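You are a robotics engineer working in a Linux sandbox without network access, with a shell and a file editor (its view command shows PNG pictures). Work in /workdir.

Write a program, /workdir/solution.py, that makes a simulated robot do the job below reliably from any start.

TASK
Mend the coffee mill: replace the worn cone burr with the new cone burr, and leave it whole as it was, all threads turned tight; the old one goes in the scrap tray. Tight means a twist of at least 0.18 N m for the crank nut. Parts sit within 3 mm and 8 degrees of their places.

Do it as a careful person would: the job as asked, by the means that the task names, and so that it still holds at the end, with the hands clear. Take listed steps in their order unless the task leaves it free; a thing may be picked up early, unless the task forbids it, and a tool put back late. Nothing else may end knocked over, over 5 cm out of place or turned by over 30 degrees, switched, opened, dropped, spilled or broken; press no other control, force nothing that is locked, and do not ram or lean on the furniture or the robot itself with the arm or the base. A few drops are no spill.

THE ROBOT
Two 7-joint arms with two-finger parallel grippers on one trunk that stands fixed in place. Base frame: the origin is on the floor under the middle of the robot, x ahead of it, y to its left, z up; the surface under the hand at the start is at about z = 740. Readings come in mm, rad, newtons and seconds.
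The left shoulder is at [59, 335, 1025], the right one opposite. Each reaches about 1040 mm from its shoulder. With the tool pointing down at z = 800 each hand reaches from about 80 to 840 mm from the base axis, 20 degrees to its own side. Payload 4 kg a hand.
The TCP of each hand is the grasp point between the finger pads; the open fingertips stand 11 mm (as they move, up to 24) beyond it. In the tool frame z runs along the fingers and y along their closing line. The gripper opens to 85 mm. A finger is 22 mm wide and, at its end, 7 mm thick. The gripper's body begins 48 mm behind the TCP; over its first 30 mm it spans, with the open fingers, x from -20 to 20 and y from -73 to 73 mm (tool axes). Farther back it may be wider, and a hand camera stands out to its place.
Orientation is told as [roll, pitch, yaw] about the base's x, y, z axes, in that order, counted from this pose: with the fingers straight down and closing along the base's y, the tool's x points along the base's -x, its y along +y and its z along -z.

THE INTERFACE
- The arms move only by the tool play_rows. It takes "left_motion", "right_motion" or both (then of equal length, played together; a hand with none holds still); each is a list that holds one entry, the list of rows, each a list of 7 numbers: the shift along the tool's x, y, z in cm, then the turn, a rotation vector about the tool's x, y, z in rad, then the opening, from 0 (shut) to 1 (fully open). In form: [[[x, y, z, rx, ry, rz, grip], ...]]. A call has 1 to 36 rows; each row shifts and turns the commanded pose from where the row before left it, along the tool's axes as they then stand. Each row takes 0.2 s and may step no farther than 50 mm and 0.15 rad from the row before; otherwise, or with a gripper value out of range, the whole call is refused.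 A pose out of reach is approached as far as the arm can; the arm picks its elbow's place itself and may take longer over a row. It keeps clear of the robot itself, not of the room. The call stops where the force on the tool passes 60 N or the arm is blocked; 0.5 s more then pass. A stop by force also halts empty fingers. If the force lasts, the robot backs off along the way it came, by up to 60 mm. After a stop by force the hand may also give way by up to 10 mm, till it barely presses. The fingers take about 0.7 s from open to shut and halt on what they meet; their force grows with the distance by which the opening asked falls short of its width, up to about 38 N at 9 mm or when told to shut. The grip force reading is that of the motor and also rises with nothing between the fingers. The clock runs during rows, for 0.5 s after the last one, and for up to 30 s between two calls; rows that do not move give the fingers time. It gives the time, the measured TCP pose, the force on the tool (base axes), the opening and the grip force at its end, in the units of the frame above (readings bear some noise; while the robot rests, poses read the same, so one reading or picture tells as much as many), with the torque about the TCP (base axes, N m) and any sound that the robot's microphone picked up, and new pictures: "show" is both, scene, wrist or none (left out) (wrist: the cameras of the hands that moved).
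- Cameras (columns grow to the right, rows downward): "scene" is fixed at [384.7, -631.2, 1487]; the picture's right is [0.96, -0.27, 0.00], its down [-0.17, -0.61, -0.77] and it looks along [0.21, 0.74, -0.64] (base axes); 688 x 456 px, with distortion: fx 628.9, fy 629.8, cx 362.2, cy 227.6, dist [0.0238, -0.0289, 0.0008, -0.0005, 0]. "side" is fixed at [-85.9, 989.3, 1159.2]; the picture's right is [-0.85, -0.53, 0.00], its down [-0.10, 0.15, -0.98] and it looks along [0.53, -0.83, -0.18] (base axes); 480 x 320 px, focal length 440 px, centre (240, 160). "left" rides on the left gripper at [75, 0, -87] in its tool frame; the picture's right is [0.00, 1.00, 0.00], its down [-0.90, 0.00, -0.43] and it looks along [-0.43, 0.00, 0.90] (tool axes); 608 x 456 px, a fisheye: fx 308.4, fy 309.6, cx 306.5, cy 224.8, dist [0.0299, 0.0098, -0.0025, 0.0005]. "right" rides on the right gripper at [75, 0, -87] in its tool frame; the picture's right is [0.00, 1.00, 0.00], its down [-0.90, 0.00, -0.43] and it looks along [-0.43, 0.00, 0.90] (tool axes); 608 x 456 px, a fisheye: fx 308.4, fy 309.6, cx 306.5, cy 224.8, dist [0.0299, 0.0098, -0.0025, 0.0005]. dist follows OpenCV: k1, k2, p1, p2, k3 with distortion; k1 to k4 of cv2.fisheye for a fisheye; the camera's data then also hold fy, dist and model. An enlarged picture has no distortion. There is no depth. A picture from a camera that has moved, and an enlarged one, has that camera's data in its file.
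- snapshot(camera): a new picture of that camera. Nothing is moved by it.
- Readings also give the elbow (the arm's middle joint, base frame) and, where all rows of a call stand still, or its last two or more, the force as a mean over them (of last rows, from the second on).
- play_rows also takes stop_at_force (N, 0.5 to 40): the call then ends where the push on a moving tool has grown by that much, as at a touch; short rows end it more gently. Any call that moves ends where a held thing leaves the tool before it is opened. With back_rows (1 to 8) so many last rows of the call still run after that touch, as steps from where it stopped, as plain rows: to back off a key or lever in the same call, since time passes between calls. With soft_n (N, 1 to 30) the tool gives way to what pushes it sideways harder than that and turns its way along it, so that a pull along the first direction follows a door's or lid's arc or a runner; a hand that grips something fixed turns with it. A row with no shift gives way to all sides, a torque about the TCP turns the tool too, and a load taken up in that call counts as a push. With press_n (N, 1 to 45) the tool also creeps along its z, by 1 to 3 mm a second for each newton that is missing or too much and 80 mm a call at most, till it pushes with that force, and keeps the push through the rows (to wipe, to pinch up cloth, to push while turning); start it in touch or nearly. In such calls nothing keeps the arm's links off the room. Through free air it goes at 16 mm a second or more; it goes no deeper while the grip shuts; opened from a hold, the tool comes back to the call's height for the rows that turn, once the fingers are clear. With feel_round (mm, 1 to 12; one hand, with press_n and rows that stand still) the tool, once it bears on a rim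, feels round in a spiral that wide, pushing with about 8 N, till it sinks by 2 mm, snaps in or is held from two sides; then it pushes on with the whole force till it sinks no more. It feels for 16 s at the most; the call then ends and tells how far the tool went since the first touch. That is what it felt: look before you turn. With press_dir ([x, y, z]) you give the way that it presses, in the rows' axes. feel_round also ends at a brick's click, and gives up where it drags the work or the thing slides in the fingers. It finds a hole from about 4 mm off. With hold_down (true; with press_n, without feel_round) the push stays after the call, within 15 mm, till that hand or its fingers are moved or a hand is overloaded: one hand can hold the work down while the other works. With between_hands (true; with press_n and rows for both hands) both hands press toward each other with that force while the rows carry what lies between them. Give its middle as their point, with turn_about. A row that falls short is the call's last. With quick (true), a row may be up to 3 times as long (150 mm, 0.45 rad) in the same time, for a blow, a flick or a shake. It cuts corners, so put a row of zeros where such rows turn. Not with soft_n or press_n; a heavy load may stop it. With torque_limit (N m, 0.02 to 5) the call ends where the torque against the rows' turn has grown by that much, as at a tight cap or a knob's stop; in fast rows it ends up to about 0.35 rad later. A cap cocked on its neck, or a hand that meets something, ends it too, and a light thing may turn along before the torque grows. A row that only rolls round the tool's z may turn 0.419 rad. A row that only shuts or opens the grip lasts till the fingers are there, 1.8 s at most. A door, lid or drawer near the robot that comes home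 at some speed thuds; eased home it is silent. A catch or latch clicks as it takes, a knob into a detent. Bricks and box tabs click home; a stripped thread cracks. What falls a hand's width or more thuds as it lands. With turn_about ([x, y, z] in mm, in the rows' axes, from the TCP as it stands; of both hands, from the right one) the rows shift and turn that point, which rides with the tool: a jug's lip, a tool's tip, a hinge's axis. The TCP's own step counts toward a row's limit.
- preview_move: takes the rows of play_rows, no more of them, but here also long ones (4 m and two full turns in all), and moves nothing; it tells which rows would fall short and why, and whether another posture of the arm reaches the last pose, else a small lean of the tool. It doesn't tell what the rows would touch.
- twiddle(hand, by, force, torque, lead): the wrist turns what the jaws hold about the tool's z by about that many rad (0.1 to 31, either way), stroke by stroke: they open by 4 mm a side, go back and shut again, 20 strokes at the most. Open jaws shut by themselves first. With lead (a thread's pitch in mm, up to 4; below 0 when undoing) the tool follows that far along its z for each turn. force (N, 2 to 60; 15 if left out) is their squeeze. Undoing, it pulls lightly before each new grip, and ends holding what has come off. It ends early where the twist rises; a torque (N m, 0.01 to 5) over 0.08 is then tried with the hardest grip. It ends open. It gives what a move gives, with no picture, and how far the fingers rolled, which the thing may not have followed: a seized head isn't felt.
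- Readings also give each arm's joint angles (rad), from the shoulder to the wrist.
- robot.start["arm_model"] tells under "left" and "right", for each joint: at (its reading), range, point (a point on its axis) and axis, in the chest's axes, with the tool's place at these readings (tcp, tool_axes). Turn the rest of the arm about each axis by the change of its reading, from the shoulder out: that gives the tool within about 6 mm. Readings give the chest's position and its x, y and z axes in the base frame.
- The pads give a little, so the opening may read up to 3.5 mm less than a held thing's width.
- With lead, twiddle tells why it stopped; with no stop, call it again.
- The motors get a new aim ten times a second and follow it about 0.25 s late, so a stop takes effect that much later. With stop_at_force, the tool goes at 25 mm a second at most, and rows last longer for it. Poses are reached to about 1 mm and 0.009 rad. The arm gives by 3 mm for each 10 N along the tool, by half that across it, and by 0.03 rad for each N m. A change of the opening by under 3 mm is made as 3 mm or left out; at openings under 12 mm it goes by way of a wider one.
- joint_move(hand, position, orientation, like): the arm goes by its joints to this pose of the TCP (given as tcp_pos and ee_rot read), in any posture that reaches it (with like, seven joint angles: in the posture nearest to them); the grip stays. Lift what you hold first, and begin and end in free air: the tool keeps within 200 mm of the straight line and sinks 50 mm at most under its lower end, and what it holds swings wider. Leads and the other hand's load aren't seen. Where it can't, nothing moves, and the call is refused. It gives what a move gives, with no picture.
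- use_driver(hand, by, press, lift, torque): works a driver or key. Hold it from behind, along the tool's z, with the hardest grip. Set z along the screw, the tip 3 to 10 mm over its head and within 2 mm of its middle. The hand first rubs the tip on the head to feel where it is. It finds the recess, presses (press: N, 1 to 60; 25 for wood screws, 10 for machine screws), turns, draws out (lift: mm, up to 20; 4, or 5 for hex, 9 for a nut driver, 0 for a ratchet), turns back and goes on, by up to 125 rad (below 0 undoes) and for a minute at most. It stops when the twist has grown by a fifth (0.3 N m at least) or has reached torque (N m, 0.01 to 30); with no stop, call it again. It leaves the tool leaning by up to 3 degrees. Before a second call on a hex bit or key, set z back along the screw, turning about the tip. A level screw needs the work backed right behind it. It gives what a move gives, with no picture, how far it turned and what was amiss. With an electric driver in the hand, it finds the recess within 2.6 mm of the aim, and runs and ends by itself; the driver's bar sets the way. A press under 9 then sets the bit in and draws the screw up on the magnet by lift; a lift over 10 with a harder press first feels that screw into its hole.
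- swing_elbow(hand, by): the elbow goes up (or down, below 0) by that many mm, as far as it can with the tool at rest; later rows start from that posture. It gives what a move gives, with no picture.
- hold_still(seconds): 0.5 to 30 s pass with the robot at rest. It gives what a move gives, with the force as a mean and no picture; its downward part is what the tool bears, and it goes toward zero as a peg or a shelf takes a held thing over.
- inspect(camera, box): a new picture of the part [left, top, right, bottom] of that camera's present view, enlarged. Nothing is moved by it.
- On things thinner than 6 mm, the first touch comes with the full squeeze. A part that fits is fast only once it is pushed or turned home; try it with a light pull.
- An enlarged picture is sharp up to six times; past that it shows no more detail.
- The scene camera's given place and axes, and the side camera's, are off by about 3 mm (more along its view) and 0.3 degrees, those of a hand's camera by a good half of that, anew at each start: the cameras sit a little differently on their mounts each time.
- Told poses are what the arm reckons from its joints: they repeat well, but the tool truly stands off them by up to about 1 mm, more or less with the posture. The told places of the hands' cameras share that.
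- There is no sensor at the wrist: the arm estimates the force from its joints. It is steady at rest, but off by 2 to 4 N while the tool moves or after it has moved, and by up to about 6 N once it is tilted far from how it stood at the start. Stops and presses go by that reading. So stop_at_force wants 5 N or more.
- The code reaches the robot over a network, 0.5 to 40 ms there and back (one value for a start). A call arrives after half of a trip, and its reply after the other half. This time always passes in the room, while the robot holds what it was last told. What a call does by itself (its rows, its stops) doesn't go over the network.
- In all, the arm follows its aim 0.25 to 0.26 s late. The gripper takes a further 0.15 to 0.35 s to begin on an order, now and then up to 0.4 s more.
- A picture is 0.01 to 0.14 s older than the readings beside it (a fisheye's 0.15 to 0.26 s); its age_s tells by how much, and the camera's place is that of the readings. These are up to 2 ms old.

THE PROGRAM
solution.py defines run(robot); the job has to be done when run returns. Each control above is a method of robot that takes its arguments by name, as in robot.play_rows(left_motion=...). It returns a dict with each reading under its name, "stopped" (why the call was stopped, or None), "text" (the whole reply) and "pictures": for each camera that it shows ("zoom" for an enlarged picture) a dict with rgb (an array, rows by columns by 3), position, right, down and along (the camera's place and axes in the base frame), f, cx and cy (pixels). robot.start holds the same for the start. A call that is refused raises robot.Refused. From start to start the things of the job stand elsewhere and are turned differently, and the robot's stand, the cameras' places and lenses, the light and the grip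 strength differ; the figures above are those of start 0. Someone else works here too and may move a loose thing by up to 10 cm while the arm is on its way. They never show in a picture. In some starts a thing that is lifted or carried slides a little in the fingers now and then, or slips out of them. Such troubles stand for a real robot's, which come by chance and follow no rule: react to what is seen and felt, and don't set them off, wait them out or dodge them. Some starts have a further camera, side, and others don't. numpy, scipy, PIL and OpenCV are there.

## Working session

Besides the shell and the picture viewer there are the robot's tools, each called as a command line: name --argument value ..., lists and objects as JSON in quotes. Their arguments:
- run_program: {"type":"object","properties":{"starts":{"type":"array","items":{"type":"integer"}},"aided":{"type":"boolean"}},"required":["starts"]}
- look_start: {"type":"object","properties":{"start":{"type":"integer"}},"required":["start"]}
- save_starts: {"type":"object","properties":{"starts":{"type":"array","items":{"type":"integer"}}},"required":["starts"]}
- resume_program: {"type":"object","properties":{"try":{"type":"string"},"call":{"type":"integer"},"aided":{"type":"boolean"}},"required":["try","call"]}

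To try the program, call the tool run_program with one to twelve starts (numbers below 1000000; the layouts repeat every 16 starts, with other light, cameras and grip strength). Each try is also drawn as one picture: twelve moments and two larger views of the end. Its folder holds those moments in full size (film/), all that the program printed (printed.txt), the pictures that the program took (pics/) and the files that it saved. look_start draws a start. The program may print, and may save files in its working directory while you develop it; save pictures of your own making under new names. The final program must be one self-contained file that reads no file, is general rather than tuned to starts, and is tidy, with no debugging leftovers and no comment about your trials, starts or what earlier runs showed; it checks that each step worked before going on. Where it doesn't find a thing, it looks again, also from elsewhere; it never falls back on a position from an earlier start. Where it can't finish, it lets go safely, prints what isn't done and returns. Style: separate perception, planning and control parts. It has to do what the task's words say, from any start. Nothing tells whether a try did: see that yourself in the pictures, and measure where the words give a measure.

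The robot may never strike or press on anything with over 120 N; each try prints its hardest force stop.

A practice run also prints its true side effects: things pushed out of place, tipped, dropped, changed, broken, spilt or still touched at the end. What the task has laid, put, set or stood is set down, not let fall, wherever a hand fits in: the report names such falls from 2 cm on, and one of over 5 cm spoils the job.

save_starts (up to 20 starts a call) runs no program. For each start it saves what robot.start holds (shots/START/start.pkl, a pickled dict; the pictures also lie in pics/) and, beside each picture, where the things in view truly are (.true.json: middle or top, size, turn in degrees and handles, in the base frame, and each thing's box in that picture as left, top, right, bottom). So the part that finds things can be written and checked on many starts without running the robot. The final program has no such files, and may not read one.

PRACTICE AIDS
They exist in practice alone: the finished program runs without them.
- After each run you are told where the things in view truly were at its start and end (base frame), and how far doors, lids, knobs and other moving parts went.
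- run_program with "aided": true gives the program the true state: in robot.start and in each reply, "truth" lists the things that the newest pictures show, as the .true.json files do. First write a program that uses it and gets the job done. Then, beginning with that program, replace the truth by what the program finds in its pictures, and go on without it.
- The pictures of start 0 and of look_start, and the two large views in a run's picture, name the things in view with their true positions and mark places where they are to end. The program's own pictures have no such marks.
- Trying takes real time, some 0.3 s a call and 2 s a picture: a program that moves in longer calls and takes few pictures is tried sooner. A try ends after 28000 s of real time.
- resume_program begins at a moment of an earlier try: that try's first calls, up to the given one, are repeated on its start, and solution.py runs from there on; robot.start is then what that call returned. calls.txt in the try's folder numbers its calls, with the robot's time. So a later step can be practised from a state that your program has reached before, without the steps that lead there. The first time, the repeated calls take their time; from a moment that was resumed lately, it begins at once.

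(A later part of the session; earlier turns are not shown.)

View /workdir/dev/scene0.png

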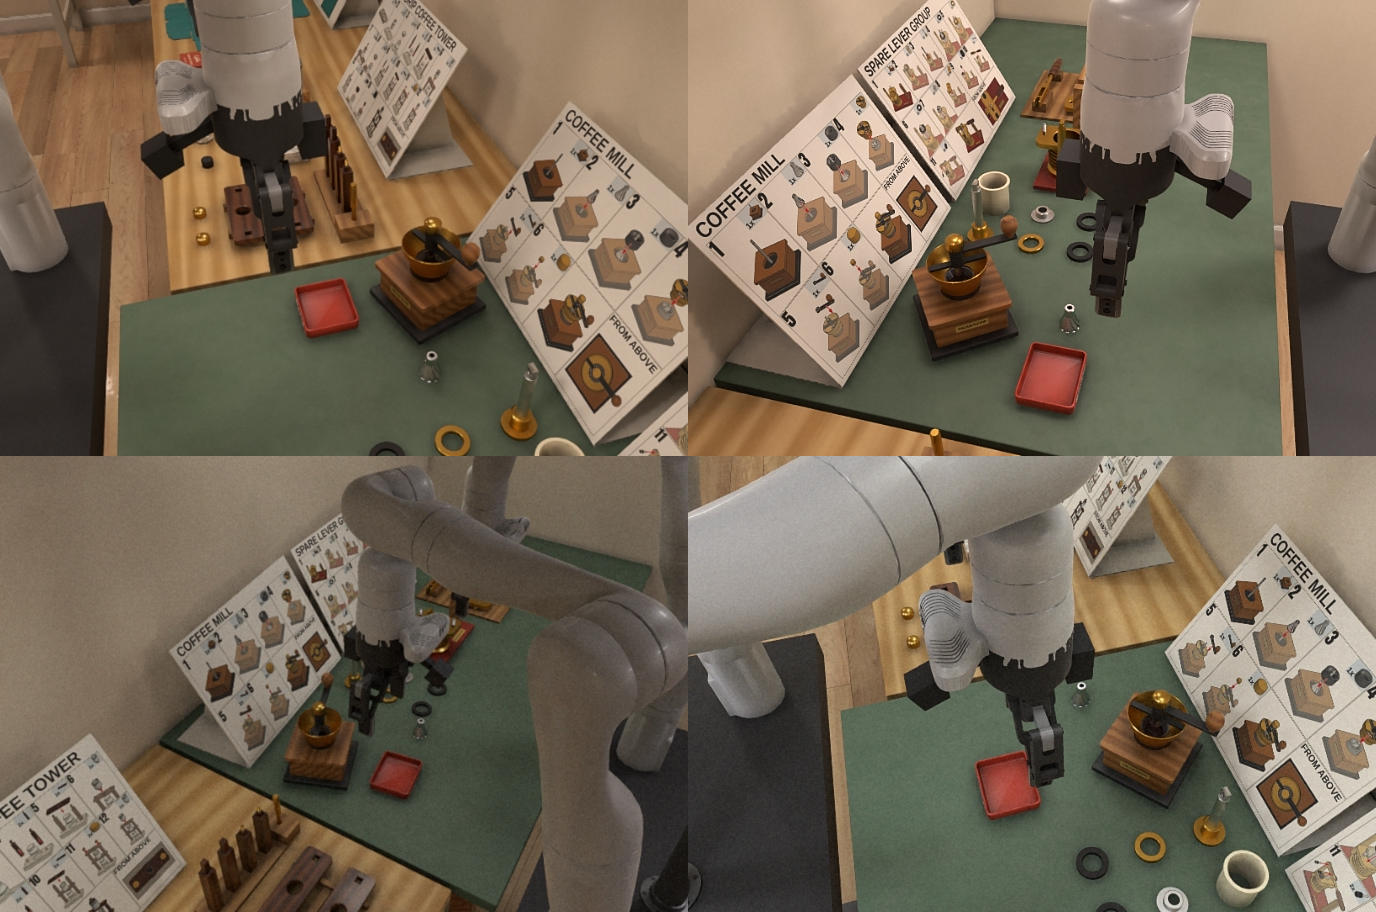

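View /workdir/dev/scene1.png

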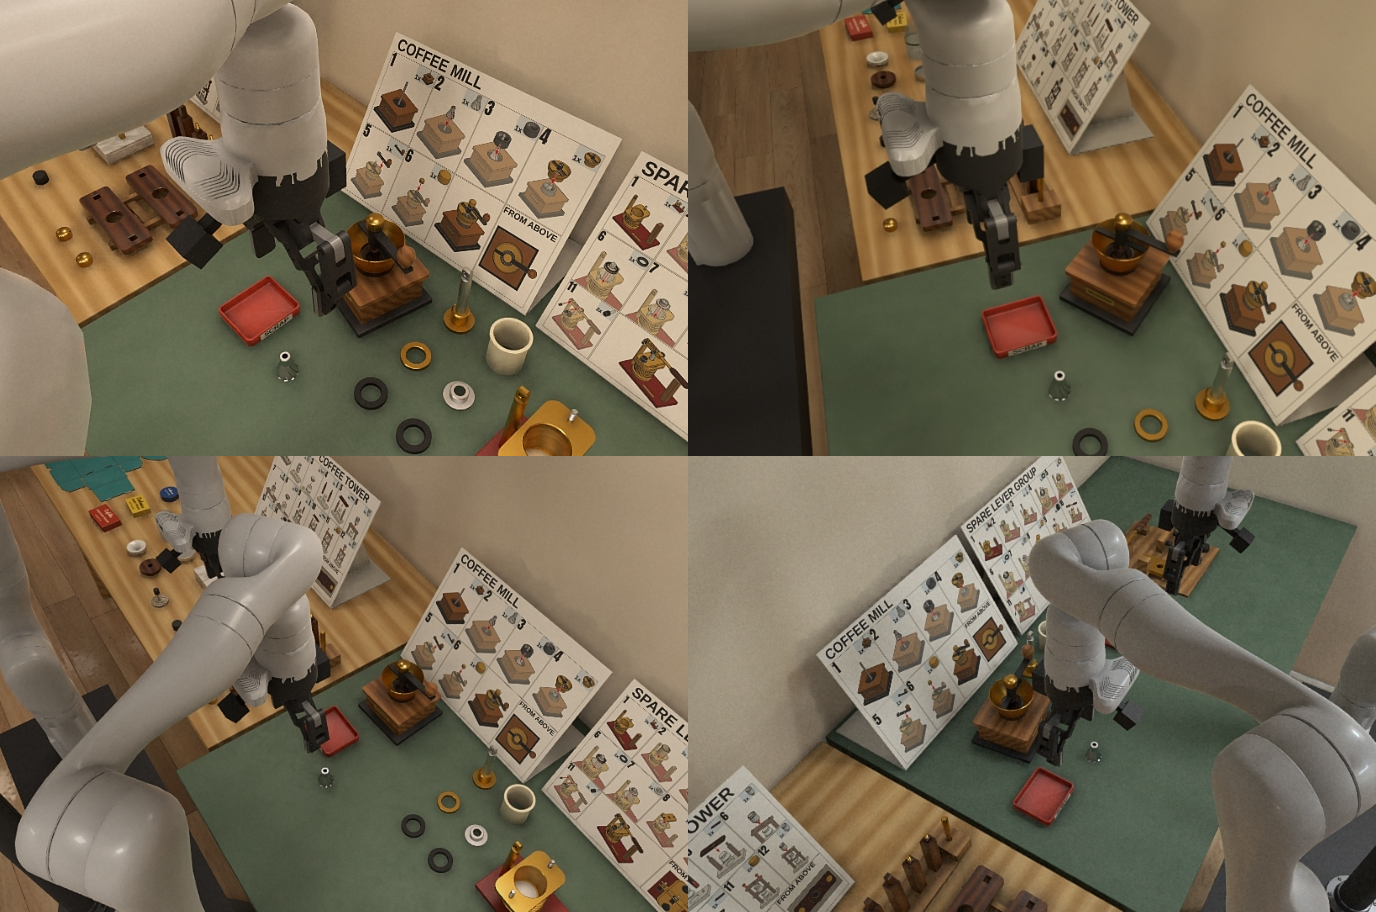

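View /workdir/dev/scene2.png

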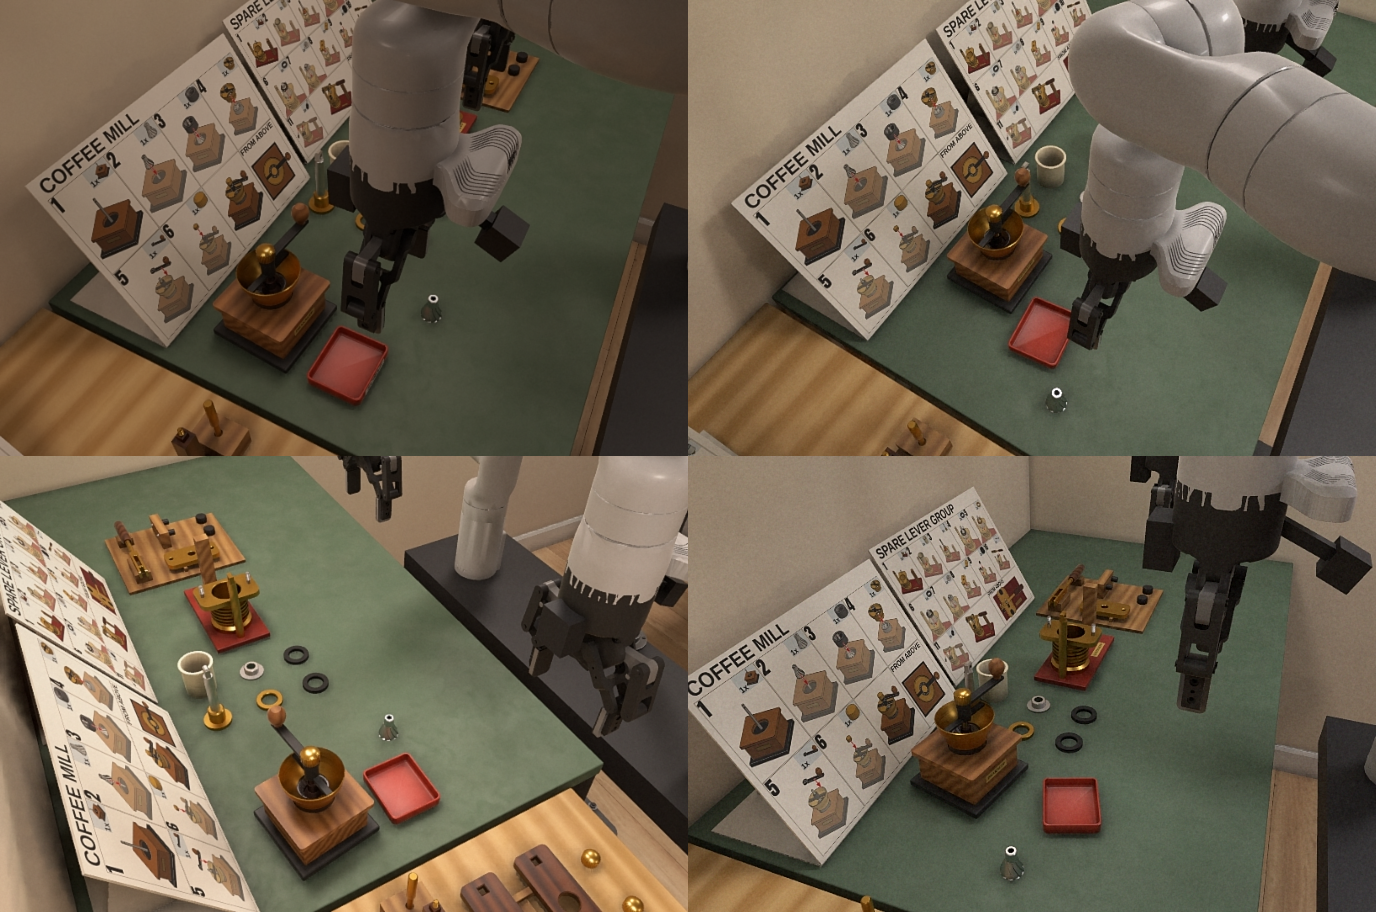

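View /workdir/dev/scene3.png

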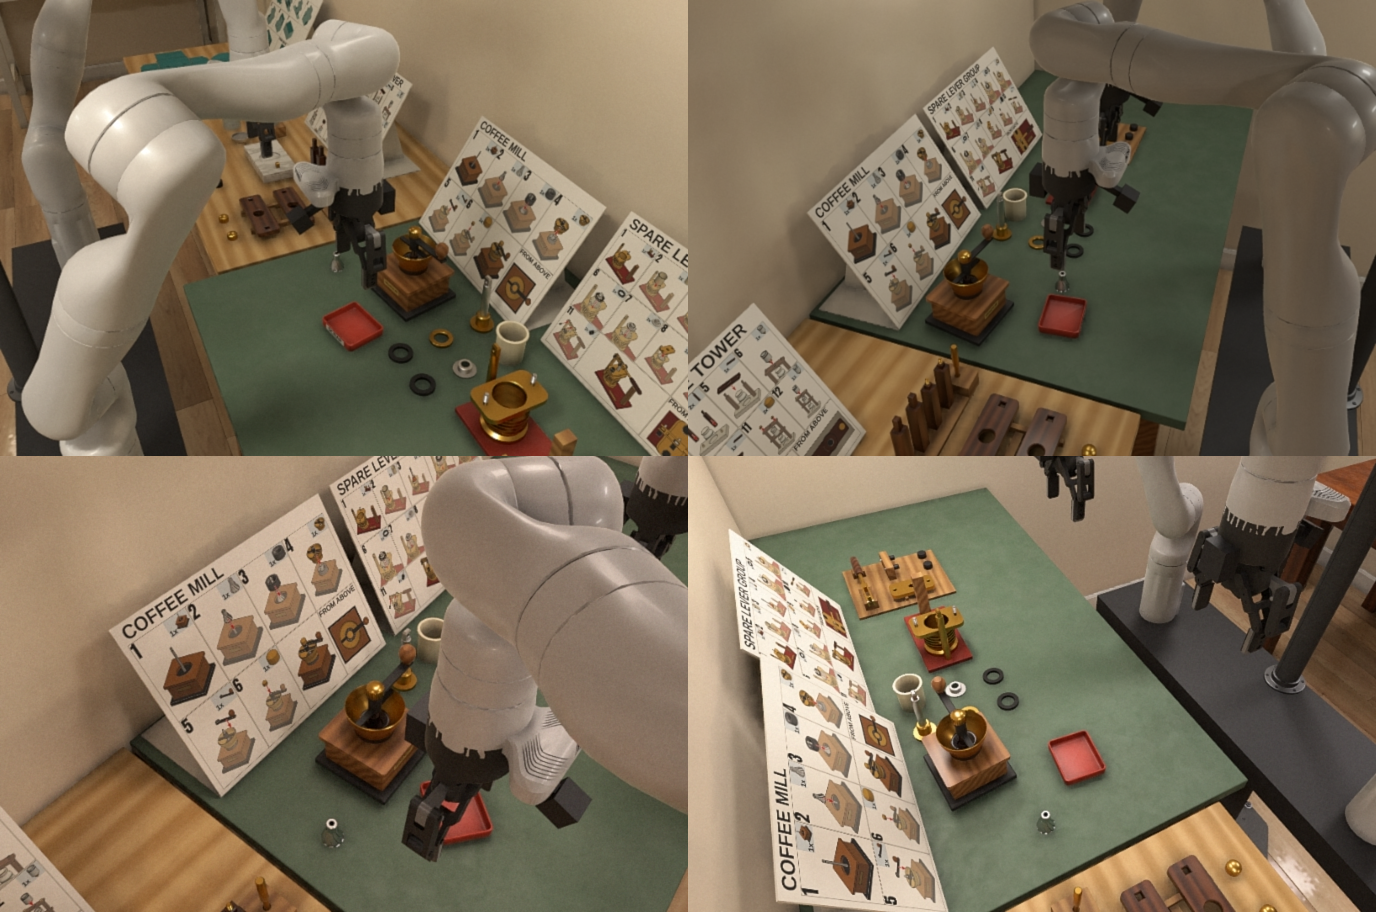

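```bash
cd /workdir; cat > dev/lib0.py <<'E'
import numpy as np, cv2, pickle
from scipy.spatial.transform import Rotation as Rot
from PIL import Image
R0=np.diag([-1.,1,-1])
def rpy2R(r): return Rot.from_euler('xyz',r).as_matrix()@R0
def R2rpy(R): return Rot.from_matrix(R@R0).as_euler('xyz')
def down(yaw,pitch=0): return Rot.from_euler('z',yaw).as_matrix()@Rot.from_euler('y',pitch).as_matrix()@R0
class Bot:
    def __init__(s,robot):
        s.r=robot; s.last=robot.start; s.grip={h:min(1,robot.start[h+'_opening']/85) for h in('left','right')}; s.n=0
    def pose(s,h):
        return np.array(s.last[h+'_tcp_pos'],float), rpy2R(s.last[h+'_ee_rot'])
    def rows(s,p0,Ra,p1,Rb,g,step=40,astep=0.14):
        rv=Rot.from_matrix(Ra.T@Rb).as_rotvec()
        n=max(1,int(np.ceil(np.linalg.norm(p1-p0)/step)),int(np.ceil(np.linalg.norm(rv)/astep)))
        out=[];R=Ra
        for i in range(n):
            d=R.T@(p1-p0)/n/10
            out.append([*map(float,d),*map(float,rv/n),float(g)])
            R=R@Rot.from_rotvec(rv/n).as_matrix()
        return out
    def play(s,h,rows,**k):
        for i in range(0,len(rows),36):
            s.last=s.r.play_rows(**{h+'_motion':[rows[i:i+36]]},**k)
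            if s.last['stopped']: break
        return s.last
    def move(s,h,p,R=None,g=None,step=40,astep=0.14,**k):
        p0,Ra=s.pose(h)
        if g is not None: s.grip[h]=g
        r=s.play(h,s.rows(p0,Ra,np.array(p,float),Ra if R is None else R,s.grip[h],step,astep),**k)
        s.log(h,'move',np.round(p,1))
        return r
    def setgrip(s,h,g,**k):
        s.grip[h]=g
        s.play(h,[[0,0,0,0,0,0,g]],**k); s.log(h,'grip',g)
    def log(s,h,*a):
        r=s.last
        print(*a,'| t',r['t'],'p',r[h+'_tcp_pos'],'rot',r[h+'_ee_rot'],'F',r[h+'_wrist_force'],'T',r[h+'_wrist_torque'],'op',r[h+'_opening'],'gf',r[h+'_gripper_force'],'stop',r['stopped'])
    def save(s,name,pic):
        Image.fromarray(pic['rgb']).save(name+'.png'); pickle.dump(pic,open(name+'.pkl','wb'))
    def snap(s,cam,name):
        r=s.r.snapshot(camera=cam); pic=r['pictures'][cam]; s.save(name,pic); return r
    def zoom(s,cam,box,name):
        r=s.r.inspect(camera=cam,box=[int(b) for b in box]); pic=r['pictures']['zoom']; s.save(name,pic); return r
def project(pic,P):
    P=np.atleast_2d(np.asarray(P,float))-np.asarray(pic['position'])
    x,y,z=P@np.asarray(pic['right']),P@np.asarray(pic['down']),P@np.asarray(pic['along'])
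    f=pic['f'];fy=pic.get('fy',f);m=pic.get('model');k=pic.get('dist')
    if m=='fisheye':
        r=np.hypot(x,y);th=np.arctan2(r,z);td=th*(1+k[0]*th**2+k[1]*th**4+k[2]*th**6+k[3]*th**8)
        sc=td/np.maximum(r,1e-9);u,v=x*sc,y*sc
    else:
        u,v=x/z,y/z
        if m=='radial':
            r2=u*u+v*v;g=1+k[0]*r2+k[1]*r2**2+k[4]*r2**3
            u,v=u*g+2*k[2]*u*v+k[3]*(r2+2*u*u),v*g+k[2]*(r2+2*v*v)+2*k[3]*u*v
    return np.stack([f*u+pic['cx'],fy*v+pic['cy']],-1)
def truth(r):
    t=r.get('truth')
    if isinstance(t,dict): t=t.get('things',t)
    return {x['name']:x for x in t}
E
cat > dev/e1.py <<'E'
def run(robot):
    b=Bot(robot)
    print(robot.start['truth'])
    T=truth(robot.start)
    m=np.array(T['coffee mill']['centre'])
    h='right'
    b.move('left',[400,330,1120])
    b.move(h,[600,-40,1050],down(0,-0.5))
    r=b.snap(h,'a_card'); print(r['text']); print(r.keys())
    b.move(h,[m[0]-20,m[1],1000],down(0))
    r=b.snap(h,'b_top')
    uv=project(r['pictures'][h],[m[0],m[1],880])[0]
    r=b.zoom(h,[uv[0]-80,uv[1]-60,uv[0]+80,uv[1]+60],'b_topz'); print({k:v for k,v in r['pictures']['zoom'].items() if k!='rgb'},r['pictures']['zoom']['rgb'].shape)
    b.move(h,[m[0]-130,m[1],960],down(0,-0.0))
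    b.move(h,[m[0]-110,m[1],870],down(0,-0.7))
    r=b.snap(h,'c_side')
    uv=project(r['pictures'][h],[m[0],m[1],860])[0]
    b.zoom(h,[uv[0]-100,uv[1]-75,uv[0]+100,uv[1]+75],'c_sidez')
    b.move(h,[m[0]-130,m[1],1000],down(0,0))
    c=np.array(T['cone burr']['centre'])
    b.move(h,[c[0]-30,c[1]-5,1000],down(0,0))
    b.move(h,[c[0]-30,c[1]-5,810],down(0,0))
    r=b.snap(h,'d_burr')
    uv=project(r['pictures'][h],c)[0]
    b.zoom(h,[uv[0]-60,uv[1]-45,uv[0]+60,uv[1]+45],'d_burrz')
    b.move(h,[c[0]-30,c[1]-5,1000],down(0,0))
    b.move(h,[400,-300,1100],down(0,0))
    for i,box in enumerate([[490,90,688,280],[460,200,660,450],[520,130,688,330],[380,200,500,290]]):
        b.zoom('scene',box,f'e_scene{i}')
    for i,box in enumerate([[160,150,240,240]]):
        b.zoom('side',box,f'e_side{i}')
E
cat dev/lib0.py dev/e1.py > solution.py
```

```text
(no output)
```

run_program --starts '[0]' --aided true

```text
start 0: the program ran to its end; ended at 22 s after 22 calls; force stops 0; side effects: none; picture: runs/002_start0/film.png
truly, at the start (base frame, mm): coffee mill middle [678.0, 29.0, 822.0], turned -72.0 degrees; cone burr middle [634.0, -106.0, 760.0], turned 164.0 degrees; ring burr middle [678.0, 29.0, 820.0], turned -72.0 degrees; mill hopper middle [678.0, 29.0, 855.0], turned -72.0 degrees; mill crank middle [691.0, -11.0, 903.0], turned -72.0 degrees; crank nut middle [678.0, 29.0, 903.0], turned -72.0 degrees; worn cone burr middle [678.0, 29.0, 826.0], turned -72.0 degrees; scrap tray top [516.0, 54.0, 744.0], turned -90.0 degrees; valve needle middle [611.0, 231.0, 798.0], turned -90.0 degrees; tower shelf middle [421.0, 324.0, 760.0], turned -90.0 degrees; upper post middle [611.0, 278.0, 811.0], turned -90.0 degrees; piston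 seal middle [531.0, -221.0, 744.0], turned -90.0 degrees; dome nut middle [341.0, 284.0, 749.0], turned -90.0 degrees; tower shelf middle [511.0, 324.0, 760.0], turned -90.0 degrees; upper post middle [611.0, 324.0, 811.0], turned -90.0 degrees; shelf rest middle [466.0, 324.0, 747.0], turned -90.0 degrees
truly, at the end (base frame, mm): coffee mill middle [678.0, 29.0, 822.0], turned -72.0 degrees; cone burr middle [634.0, -106.0, 760.0], turned 164.0 degrees; ring burr middle [678.0, 29.0, 820.0], turned -72.0 degrees; mill hopper middle [678.0, 29.0, 855.0], turned -72.0 degrees; mill crank middle [691.0, -11.0, 903.0], turned -72.0 degrees; crank nut middle [678.0, 29.0, 903.0], turned -72.0 degrees; worn cone burr middle [678.0, 29.0, 826.0], turned -72.0 degrees; scrap tray top [516.0, 54.0, 744.0], turned -90.0 degrees; tower shelf middle [421.0, 324.0, 760.0], turned -90.0 degrees; lower post middle [611.0, 370.0, 818.0], turned -90.0 degrees; tower shelf middle [511.0, 324.0, 760.0], turned -90.0 degrees; dome nut middle [341.0, 364.0, 749.0], turned -90.0 degrees; dome nut middle [341.0, 284.0, 749.0], turned -90.0 degrees; shelf rest middle [466.0, 324.0, 747.0], turned -90.0 degrees; piston seal middle [531.0, -306.0, 744.0], turned -90.0 degrees; upper post middle [611.0, 324.0, 811.0], turned -90.0 degrees
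 'piston seal', 'centre': [531.0, -221.0, 744.0], 'size': [48.0, 48.0, 8.0], 'yaw': -90.0, 'tilt': 0, 'foot_top_z': [740.0, 748.0]}, {'name': 'dome nut', 'centre': [341.0, 284.0, 749.0], 'size': [25.0, 25.0, 18.0], 'yaw': -90.0, 'tilt': 0, 'foot_top_z': [740.0, 758.0]}, {'name': 'tower shelf', 'centre': [511.0, 324.0, 760.0], 'size': [170.0, 56.0, 12.0], 'yaw': -90.0, 'tilt': 0, 'foot_top_z': [754.0, 766.0]}, {'name': 'upper post', 'centre': [611.0, 324.0, 811.0], 'size': [20.0, 20.0, 122.0], 'yaw': -90.0, 'tilt': 0, 'foot_top_z': [750.0, 872.0]}, {'name': 'shelf rest', 'centre': [466.0, 324.0, 747.0], 'size': [94.0, 160.0, 14.0], 'yaw': -90.0, 'tilt': 0, 'foot_top_z': [740.0, 754.0]}]
move [ 400  330 1120] | t 1.8 p [399.9, 329.9, 1119.6] rot [-0.002, -0.002, 0.0] F [0.7, 0.4, 0.2] T [-0.1, 0.21, -0.04] op 85.1 gf 0.1 stop None
move [ 600  -40 1050] | t 4.3 p [599.9, -40.5, 1049.4] rot [-0.004, -0.501, 0.002] F [-2.2, 1.1, 2.4] T [-0.2, -0.19, -0.06] op 85.1 gf 0.1 stop None
taken
dict_keys(['stopped', 'text', 'taken', 'truth', 'pictures'])
move [ 658.   29. 1000.] | t 6.7 p [651.9, 22.4, 1003.9] rot [0.005, -0.046, 0.0] F [-1.2, 0.3, 1.2] T [-0.04, -0.22, -0.07] op 85.1 gf 0.0 stop None
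{'position': array([ 572.4,   21.8, 1086. ]), 'right': array([7.0e-04, 1.0e+00, 5.6e-03]), 'down': array([ 0.8827, -0.0032,  0.4701]), 'along': array([ 0.4701,  0.0046, -0.8827]), 'f': 1132.1, 'cx': 274.0, 'cy': 322.6, 'age_s': 0.187} (608, 608, 3)
move [548.  29. 960.] | t 9.6 p [548.0, 29.9, 958.9] rot [0.0, 0.0, 0.003] F [-1.0, -0.5, 0.0] T [-0.01, -0.08, 0.03] op 85.1 gf 0.0 stop None
move [568.  29. 870.] | t 11.4 p [567.4, 28.9, 871.3] rot [-0.002, -0.698, -0.002] F [-2.8, -0.9, 1.4] T [0.15, -0.26, 0.16] op 85.1 gf 0.1 stop None
move [ 548.   29. 1000.] | t 13.8 p [548.9, 29.1, 999.7] rot [0.002, 0.0, -0.002] F [-0.2, -1.9, -0.7] T [0.16, 0.04, 0.11] op 85.1 gf 0.0 stop None
move [ 604. -111. 1000.] | t 15.1 p [603.3, -110.6, 1000.4] rot [0.005, 0.0, 0.0] F [-0.3, 0.2, -0.7] T [0.0, -0.03, 0.02] op 85.1 gf 0.0 stop None
move [ 604. -111.  810.] | t 16.8 p [603.7, -112.7, 809.2] rot [-0.003, 0.002, 0.002] F [0.2, -1.9, 0.2] T [0.31, -0.02, 0.07] op 85.1 gf 0.1 stop None
move [ 604. -111. 1000.] | t 18.7 p [603.7, -110.5, 1000.8] rot [-0.002, 0.0, 0.002] F [-0.8, 0.6, 0.6] T [-0.04, -0.1, 0.07] op 85.1 gf 0.0 stop None
move [ 400 -300 1100] | t 20.8 p [399.4, -300.1, 1099.7] rot [0.0, -0.002, 0.002] F [-0.4, -1.1, -0.2] T [0.17, -0.02, 0.09] op 85.1 gf 0.0 stop None
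```

```bash
cd /workdir; ls -R runs/002_start0 | head -70; cat runs/002_start0/calls.txt
```

```text
runs/002_start0:
a_card.pkl
a_card.png
b_top.pkl
b_top.png
b_topz.pkl
b_topz.png
c_side.pkl
c_side.png
c_sidez.pkl
c_sidez.png
calls.txt
d_burr.pkl
d_burr.png
d_burrz.pkl
d_burrz.png
e_scene0.pkl
e_scene0.png
e_scene1.pkl
e_scene1.png
e_scene2.pkl
e_scene2.png
e_scene3.pkl
e_scene3.png
e_side0.pkl
e_side0.png
film
film.png
pics
printed.txt
solution.py

runs/002_start0/film:
00_0s.png
01_0s.png
02_7s.png
03_7s.png
04_7s.png
05_14s.png
06_14s.png
07_21s.png
08_21s.png
09_21s.png
10_22s.png
11_22s.png

runs/002_start0/pics:
000_left.json
000_left.png
000_right.json
000_right.png
000_scene.json
000_scene.png
000_side.json
000_side.png
003_right.json
003_right.png
006_right.json
006_right.png
007_zoom.json
007_zoom.png
010_right.json
010_right.png
011_zoom.json
011_zoom.png
016_right.json
016_right.png
017_zoom.json
017_zoom.png
021_zoom.json
1 1.8 s play_rows
2 4.3 s play_rows
3 4.3 s snapshot
4 6.7 s play_rows
5 6.7 s snapshot
6 6.8 s inspect
7 9.6 s play_rows
8 11.4 s play_rows
9 11.4 s snapshot
10 11.6 s inspect
11 13.8 s play_rows
12 15.1 s play_rows
13 16.8 s play_rows
14 16.8 s snapshot
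15 17.0 s inspect
16 18.7 s play_rows
17 20.8 s play_rows
18 20.9 s inspect
19 21.0 s inspect
20 21.2 s inspect
21 21.4 s inspect
22 21.5 s inspect
```

```bash
cd /workdir; cat > dev/mont.py <<'E'
import sys, numpy as np
from PIL import Image, ImageDraw
def mont(files,out,cols=2,h=None,label=True):
    ims=[Image.open(f).convert('RGB') if isinstance(f,str) else Image.fromarray(f) for f in files]
    if h: ims=[i.resize((int(i.width*h/i.height),h),Image.LANCZOS) for i in ims]
    W=max(i.width for i in ims);H=max(i.height for i in ims)
    rows=(len(ims)+cols-1)//cols
    M=Image.new('RGB',(W*cols,H*rows))
    for k,i in enumerate(ims):
        M.paste(i,(W*(k%cols),H*(k//cols)))
        if label and isinstance(files[k],str): ImageDraw.Draw(M).text((W*(k%cols)+3,H*(k//cols)+3),'/'.join(files[k].split('/')[-2:]),fill=(255,255,0))
    M.save(out)
if __name__=='__main__':
    mont(sys.argv[4:],sys.argv[1],int(sys.argv[2]),int(sys.argv[3]))
E
cd runs/002_start0; python3 ../../dev/mont.py /workdir/dev/m1.png 2 0 b_top.png c_side.png a_card.png d_burr.png;  python3 ../../dev/mont.py /workdir/dev/m2.png 2 0 b_topz.png c_sidez.png d_burrz.png e_side0.png; python3 ../../dev/mont.py /workdir/dev/m3.png 2 0 e_scene*.png
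```

```text
(no output)
```

View /workdir/dev/m1.png

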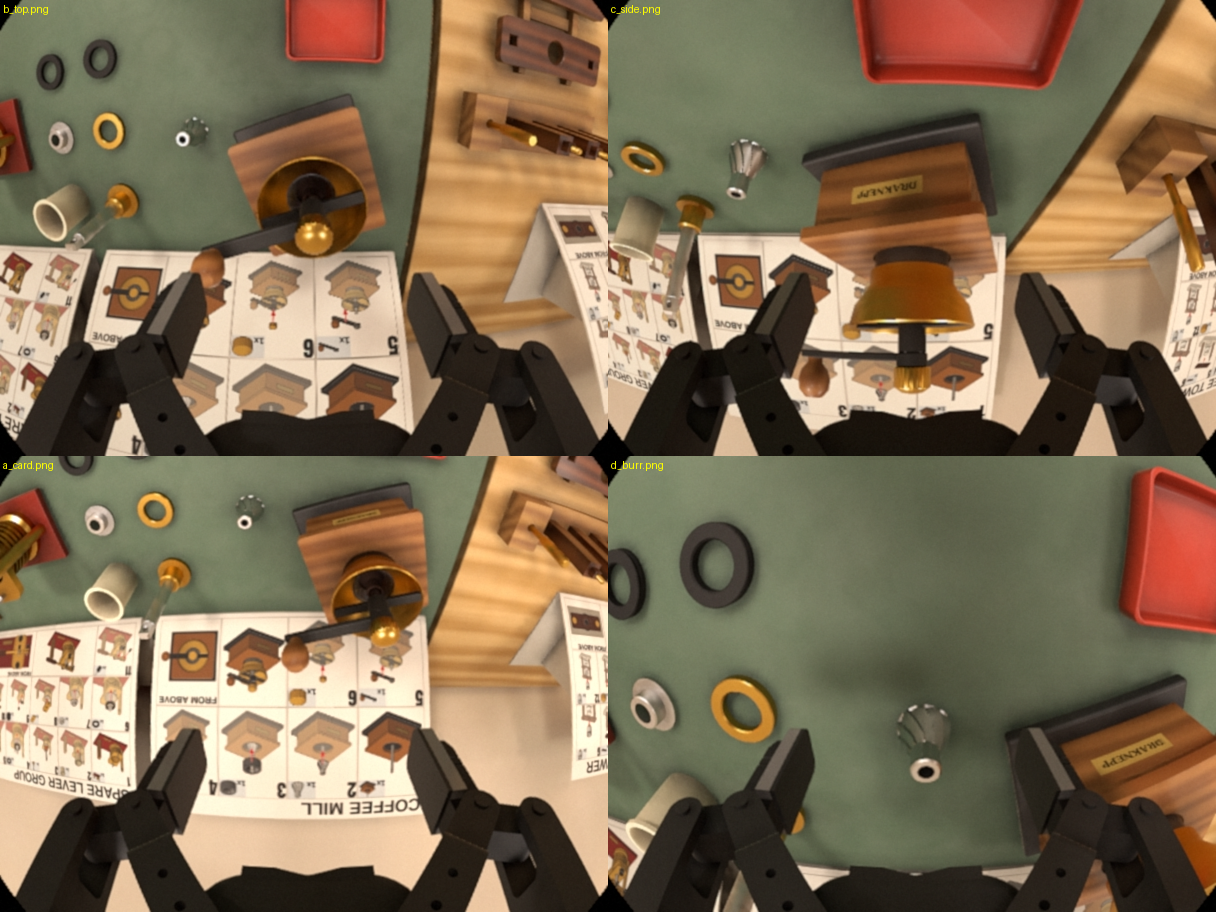

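View /workdir/dev/m2.png

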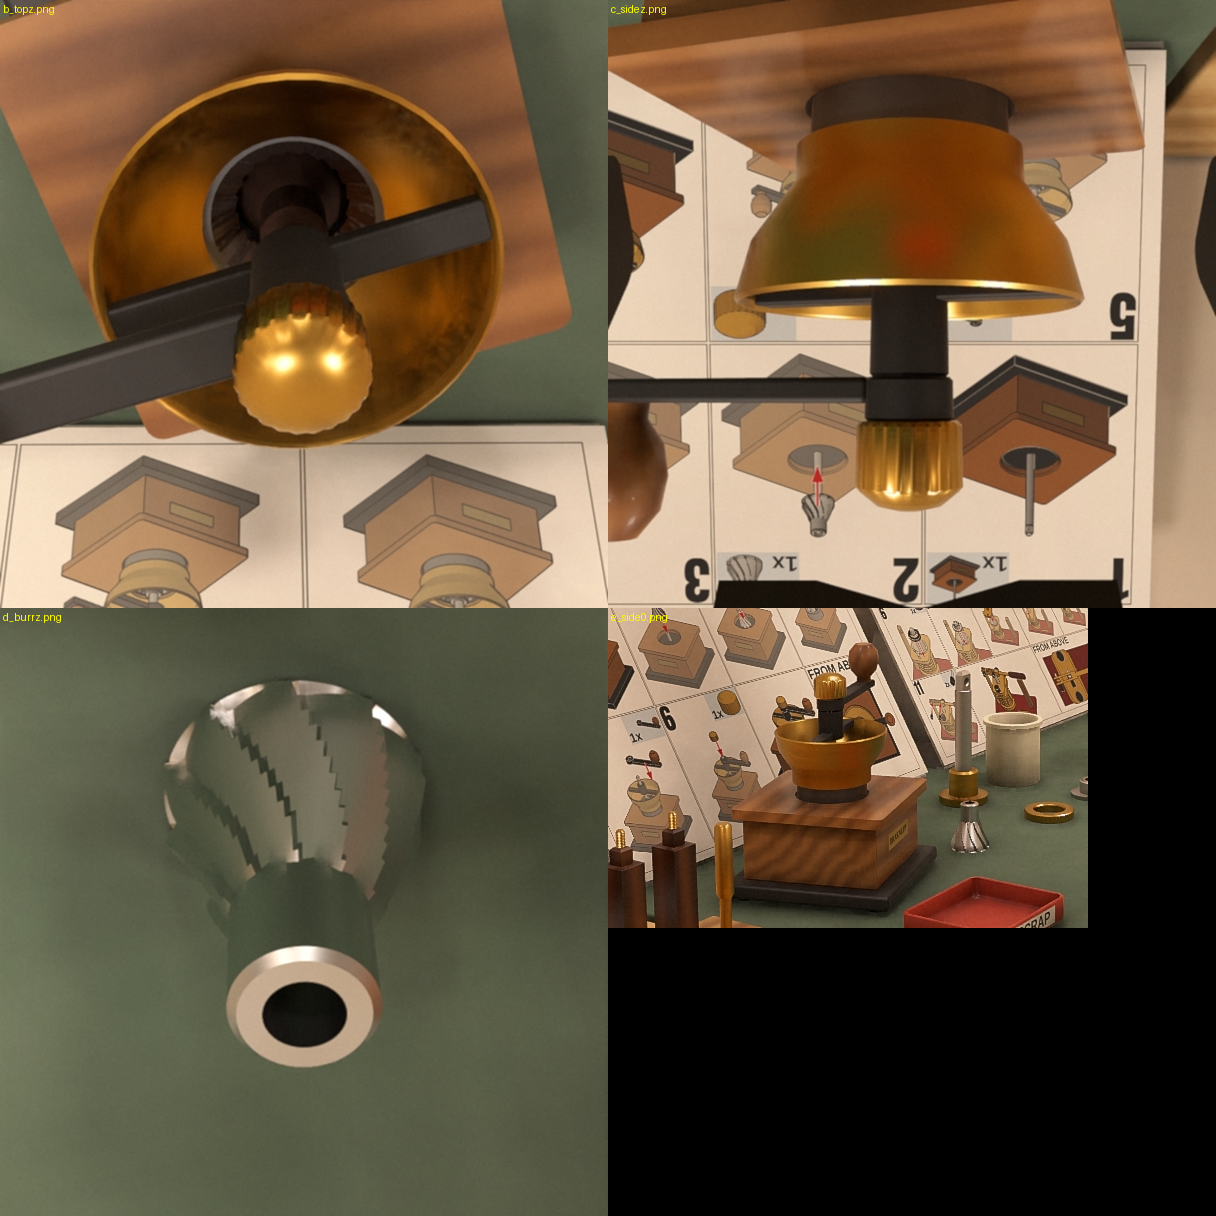

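View /workdir/dev/m3.png

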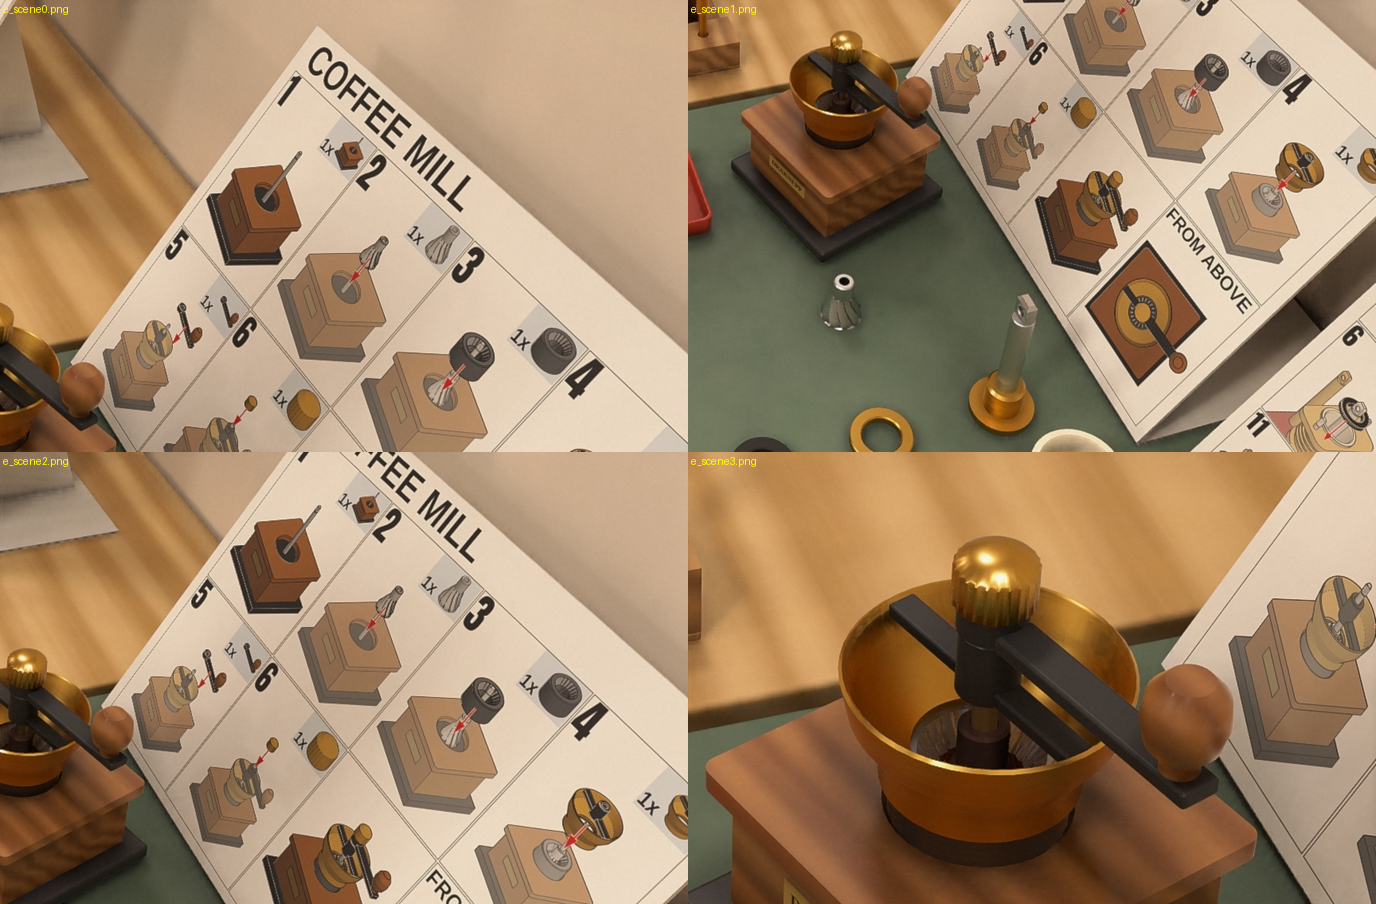

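```bash
cd /workdir; cat > dev/reach.py <<'E'
import pickle,json,numpy as np
for s in range(16):
    d=pickle.load(open(f'shots/{s}/start.pkl','rb'))
    th={}
    for c in d['pictures']:
        for t in json.load(open(f'shots/{s}/pics/000_{c}.true.json'))['things']: th.setdefault(t['name'],t)
    m=np.array(th['coffee mill']['centre'])
    o=[]
    for h in('left','right'):
        A=d['arm_model'][h];P=np.array(A['point'])
        L=np.linalg.norm(P[3]-P[1])+np.linalg.norm(P[5]-P[3]); T=np.linalg.norm(P[5]-A['tcp'])
        sh=np.array([60,330 if h=='left' else -330,1025]);r=np.linalg.norm(m[:2]-sh[:2])
        o.append((round(r),round(1025+np.sqrt(max(0,L*L-r*r))-T)))
    print(s,m[:2],th['mill crank']['yaw'],o,round(L,1),round(T,1),np.round(d['left_joint angles'],2),np.round(d['right_joint angles'],2))
E
python3 dev/reach.py
cat > dev/e2.py <<'E'
def look(b,h,P,name,w=60):
    r=b.snap(h,name)
    uv=project(r['pictures'][h],P)[0]
    b.zoom(h,[uv[0]-w,uv[1]-w,uv[0]+w,uv[1]+w],name+'z')
    return r
def show(r,names=('coffee mill','crank nut','mill crank','mill hopper','ring burr','worn cone burr','cone burr')):
    T=truth(r)
    for n in names:
        if n in T: print('   ',n,T[n]['centre'],T[n]['yaw'],T[n]['tilt'],T[n]['foot_top_z'])
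def run(robot):
    b=Bot(robot)
    T=truth(robot.start)
    m=np.array(T['coffee mill']['centre'])
    h='left'
    b.move('right',[430,-250,1050])
    b.move(h,[560,m[1],1000],down(np.pi/2),g=0.55)
    b.move(h,[m[0],m[1],960],down(np.pi/2))
    look(b,h,[m[0],m[1],900],'a')
    b.move(h,[m[0],m[1],920],step=10,stop_at_force=10)
    print(b.last['left_joint angles'])
    b.setgrip(h,0.0)
    r=look(b,h,[m[0],m[1],900],'b'); show(r)
    for k in range(3):
        b.last=robot.twiddle(hand=h,by=-6.3,force=30,lead=-1.25)
        print(b.last['text'])
        r=look(b,h,[m[0],m[1],900],f'c{k}'); show(r)
        if b.last[h+'_opening']<28: break
E
cat dev/lib0.py dev/e2.py > solution.py
```

```text
0 [678.  29.] -72.0 [(687, 976), (715, 888)] 735.2 309.5 [-0.2   0.18 -0.65  1.46  0.11  1.54  2.7 ] [-0.17  0.3  -0.8   1.4   0.21  1.53  2.52]
1 [678. -29.] -145.0 [(715, 888), (687, 976)] 735.2 309.5 [-0.06  0.25 -0.6   1.43  0.14  1.5   2.61] [-0.11  0.2  -0.61  1.28  0.12  1.69  2.67]
2 [641.  39.] -69.0 [(650, 1060), (688, 974)] 735.2 309.5 [-0.22  0.2  -0.71  1.39  0.13  1.6   2.66] [-0.04  0.27 -0.62  1.39  0.16  1.54  2.57]
3 [674.  25.] -48.0 [(686, 981), (709, 909)] 735.1 309.5 [-0.15  0.22 -0.67  1.4   0.14  1.56  2.64] [ 0.12  0.3  -0.51  1.26  0.15  1.62  2.54]
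4 [658. -39.] -102.0 [(703, 932), (665, 1029)] 735.3 309.5 [ 0.26  0.14 -0.42  1.4   0.06  1.61  2.47] [-0.32  0.31 -0.98  1.43  0.26  1.53  2.5 ]
5 [669.  15.] -52.0 [(686, 981), (700, 941)] 735.3 309.5 [-0.44  0.44 -0.98  1.43  0.37  1.46  2.62] [ 0.01  0.29 -0.61  1.38  0.17  1.52  2.54]
6 [676.  17.] -86.0 [(691, 967), (707, 917)] 735.2 309.5 [ 0.04  0.14 -0.33  1.49  0.04  1.52  2.77] [ 0.32  0.09 -0.29  1.4   0.03  1.65  2.53]
7 [657.  -6.] -82.0 [(685, 982), (679, 997)] 735.3 309.5 [-0.04  0.23 -0.56  1.43  0.12  1.52  2.63] [-0.36  0.26 -0.96  1.36  0.22  1.62  2.56]
8 [652.  83.] -94.0 [(641, 1075), (722, 855)] 735.2 309.5 [-0.2   0.19 -0.66  1.46  0.12  1.53  2.68] [ 0.11  0.34 -0.57  1.27  0.18  1.58  2.48]
9 [686.  19.] -91.0 [(699, 943), (717, 879)] 735.2 309.5 [ 0.04  0.27 -0.51  1.49  0.14  1.41  2.58] [-0.27  0.31 -0.92  1.48  0.25  1.47  2.49]
10 [656.  94.] -81.0 [(641, 1075), (731, 790)] 735.2 309.5 [-0.41  0.26 -0.65  1.42  0.16  1.52  2.9 ] [-0.11  0.3  -0.74  1.44  0.21  1.47  2.52]
11 [703. -85.] -103.0 [(765, 715), (688, 975)] 735.2 309.5 [ 0.61  0.12 -0.    1.39  0.    1.63  2.53] [-0.7   0.58 -1.46  1.4   0.58  1.66  2.46]
12 [685. -74.] -81.0 [(744, 715), (675, 1006)] 735.3 309.5 [ 0.1   0.34 -0.54  1.45  0.18  1.4   2.49] [-0.79  0.51 -1.36  1.54  0.5   1.5   2.56]
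13 [671.  53.] -99.0 [(671, 1016), (721, 859)] 735.2 309.5 [-0.23  0.21 -0.73  1.45  0.14  1.53  2.65] [ 0.17  0.34 -0.5   1.32  0.16  1.52  2.49]
14 [660. -12.] -88.0 [(691, 968), (679, 997)] 735.2 309.5 [-0.36  0.38 -1.08  1.53  0.34  1.43  2.4 ] [-0.39  0.31 -1.03  1.5   0.27  1.48  2.5 ]
15 [665. -97.] -85.0 [(741, 715), (648, 1062)] 735.2 309.5 [ 0.58  0.12 -0.04  1.37  0.    1.65  2.52] [ 2.14 -0.5   1.25  1.53  0.49  1.75  2.31]
```

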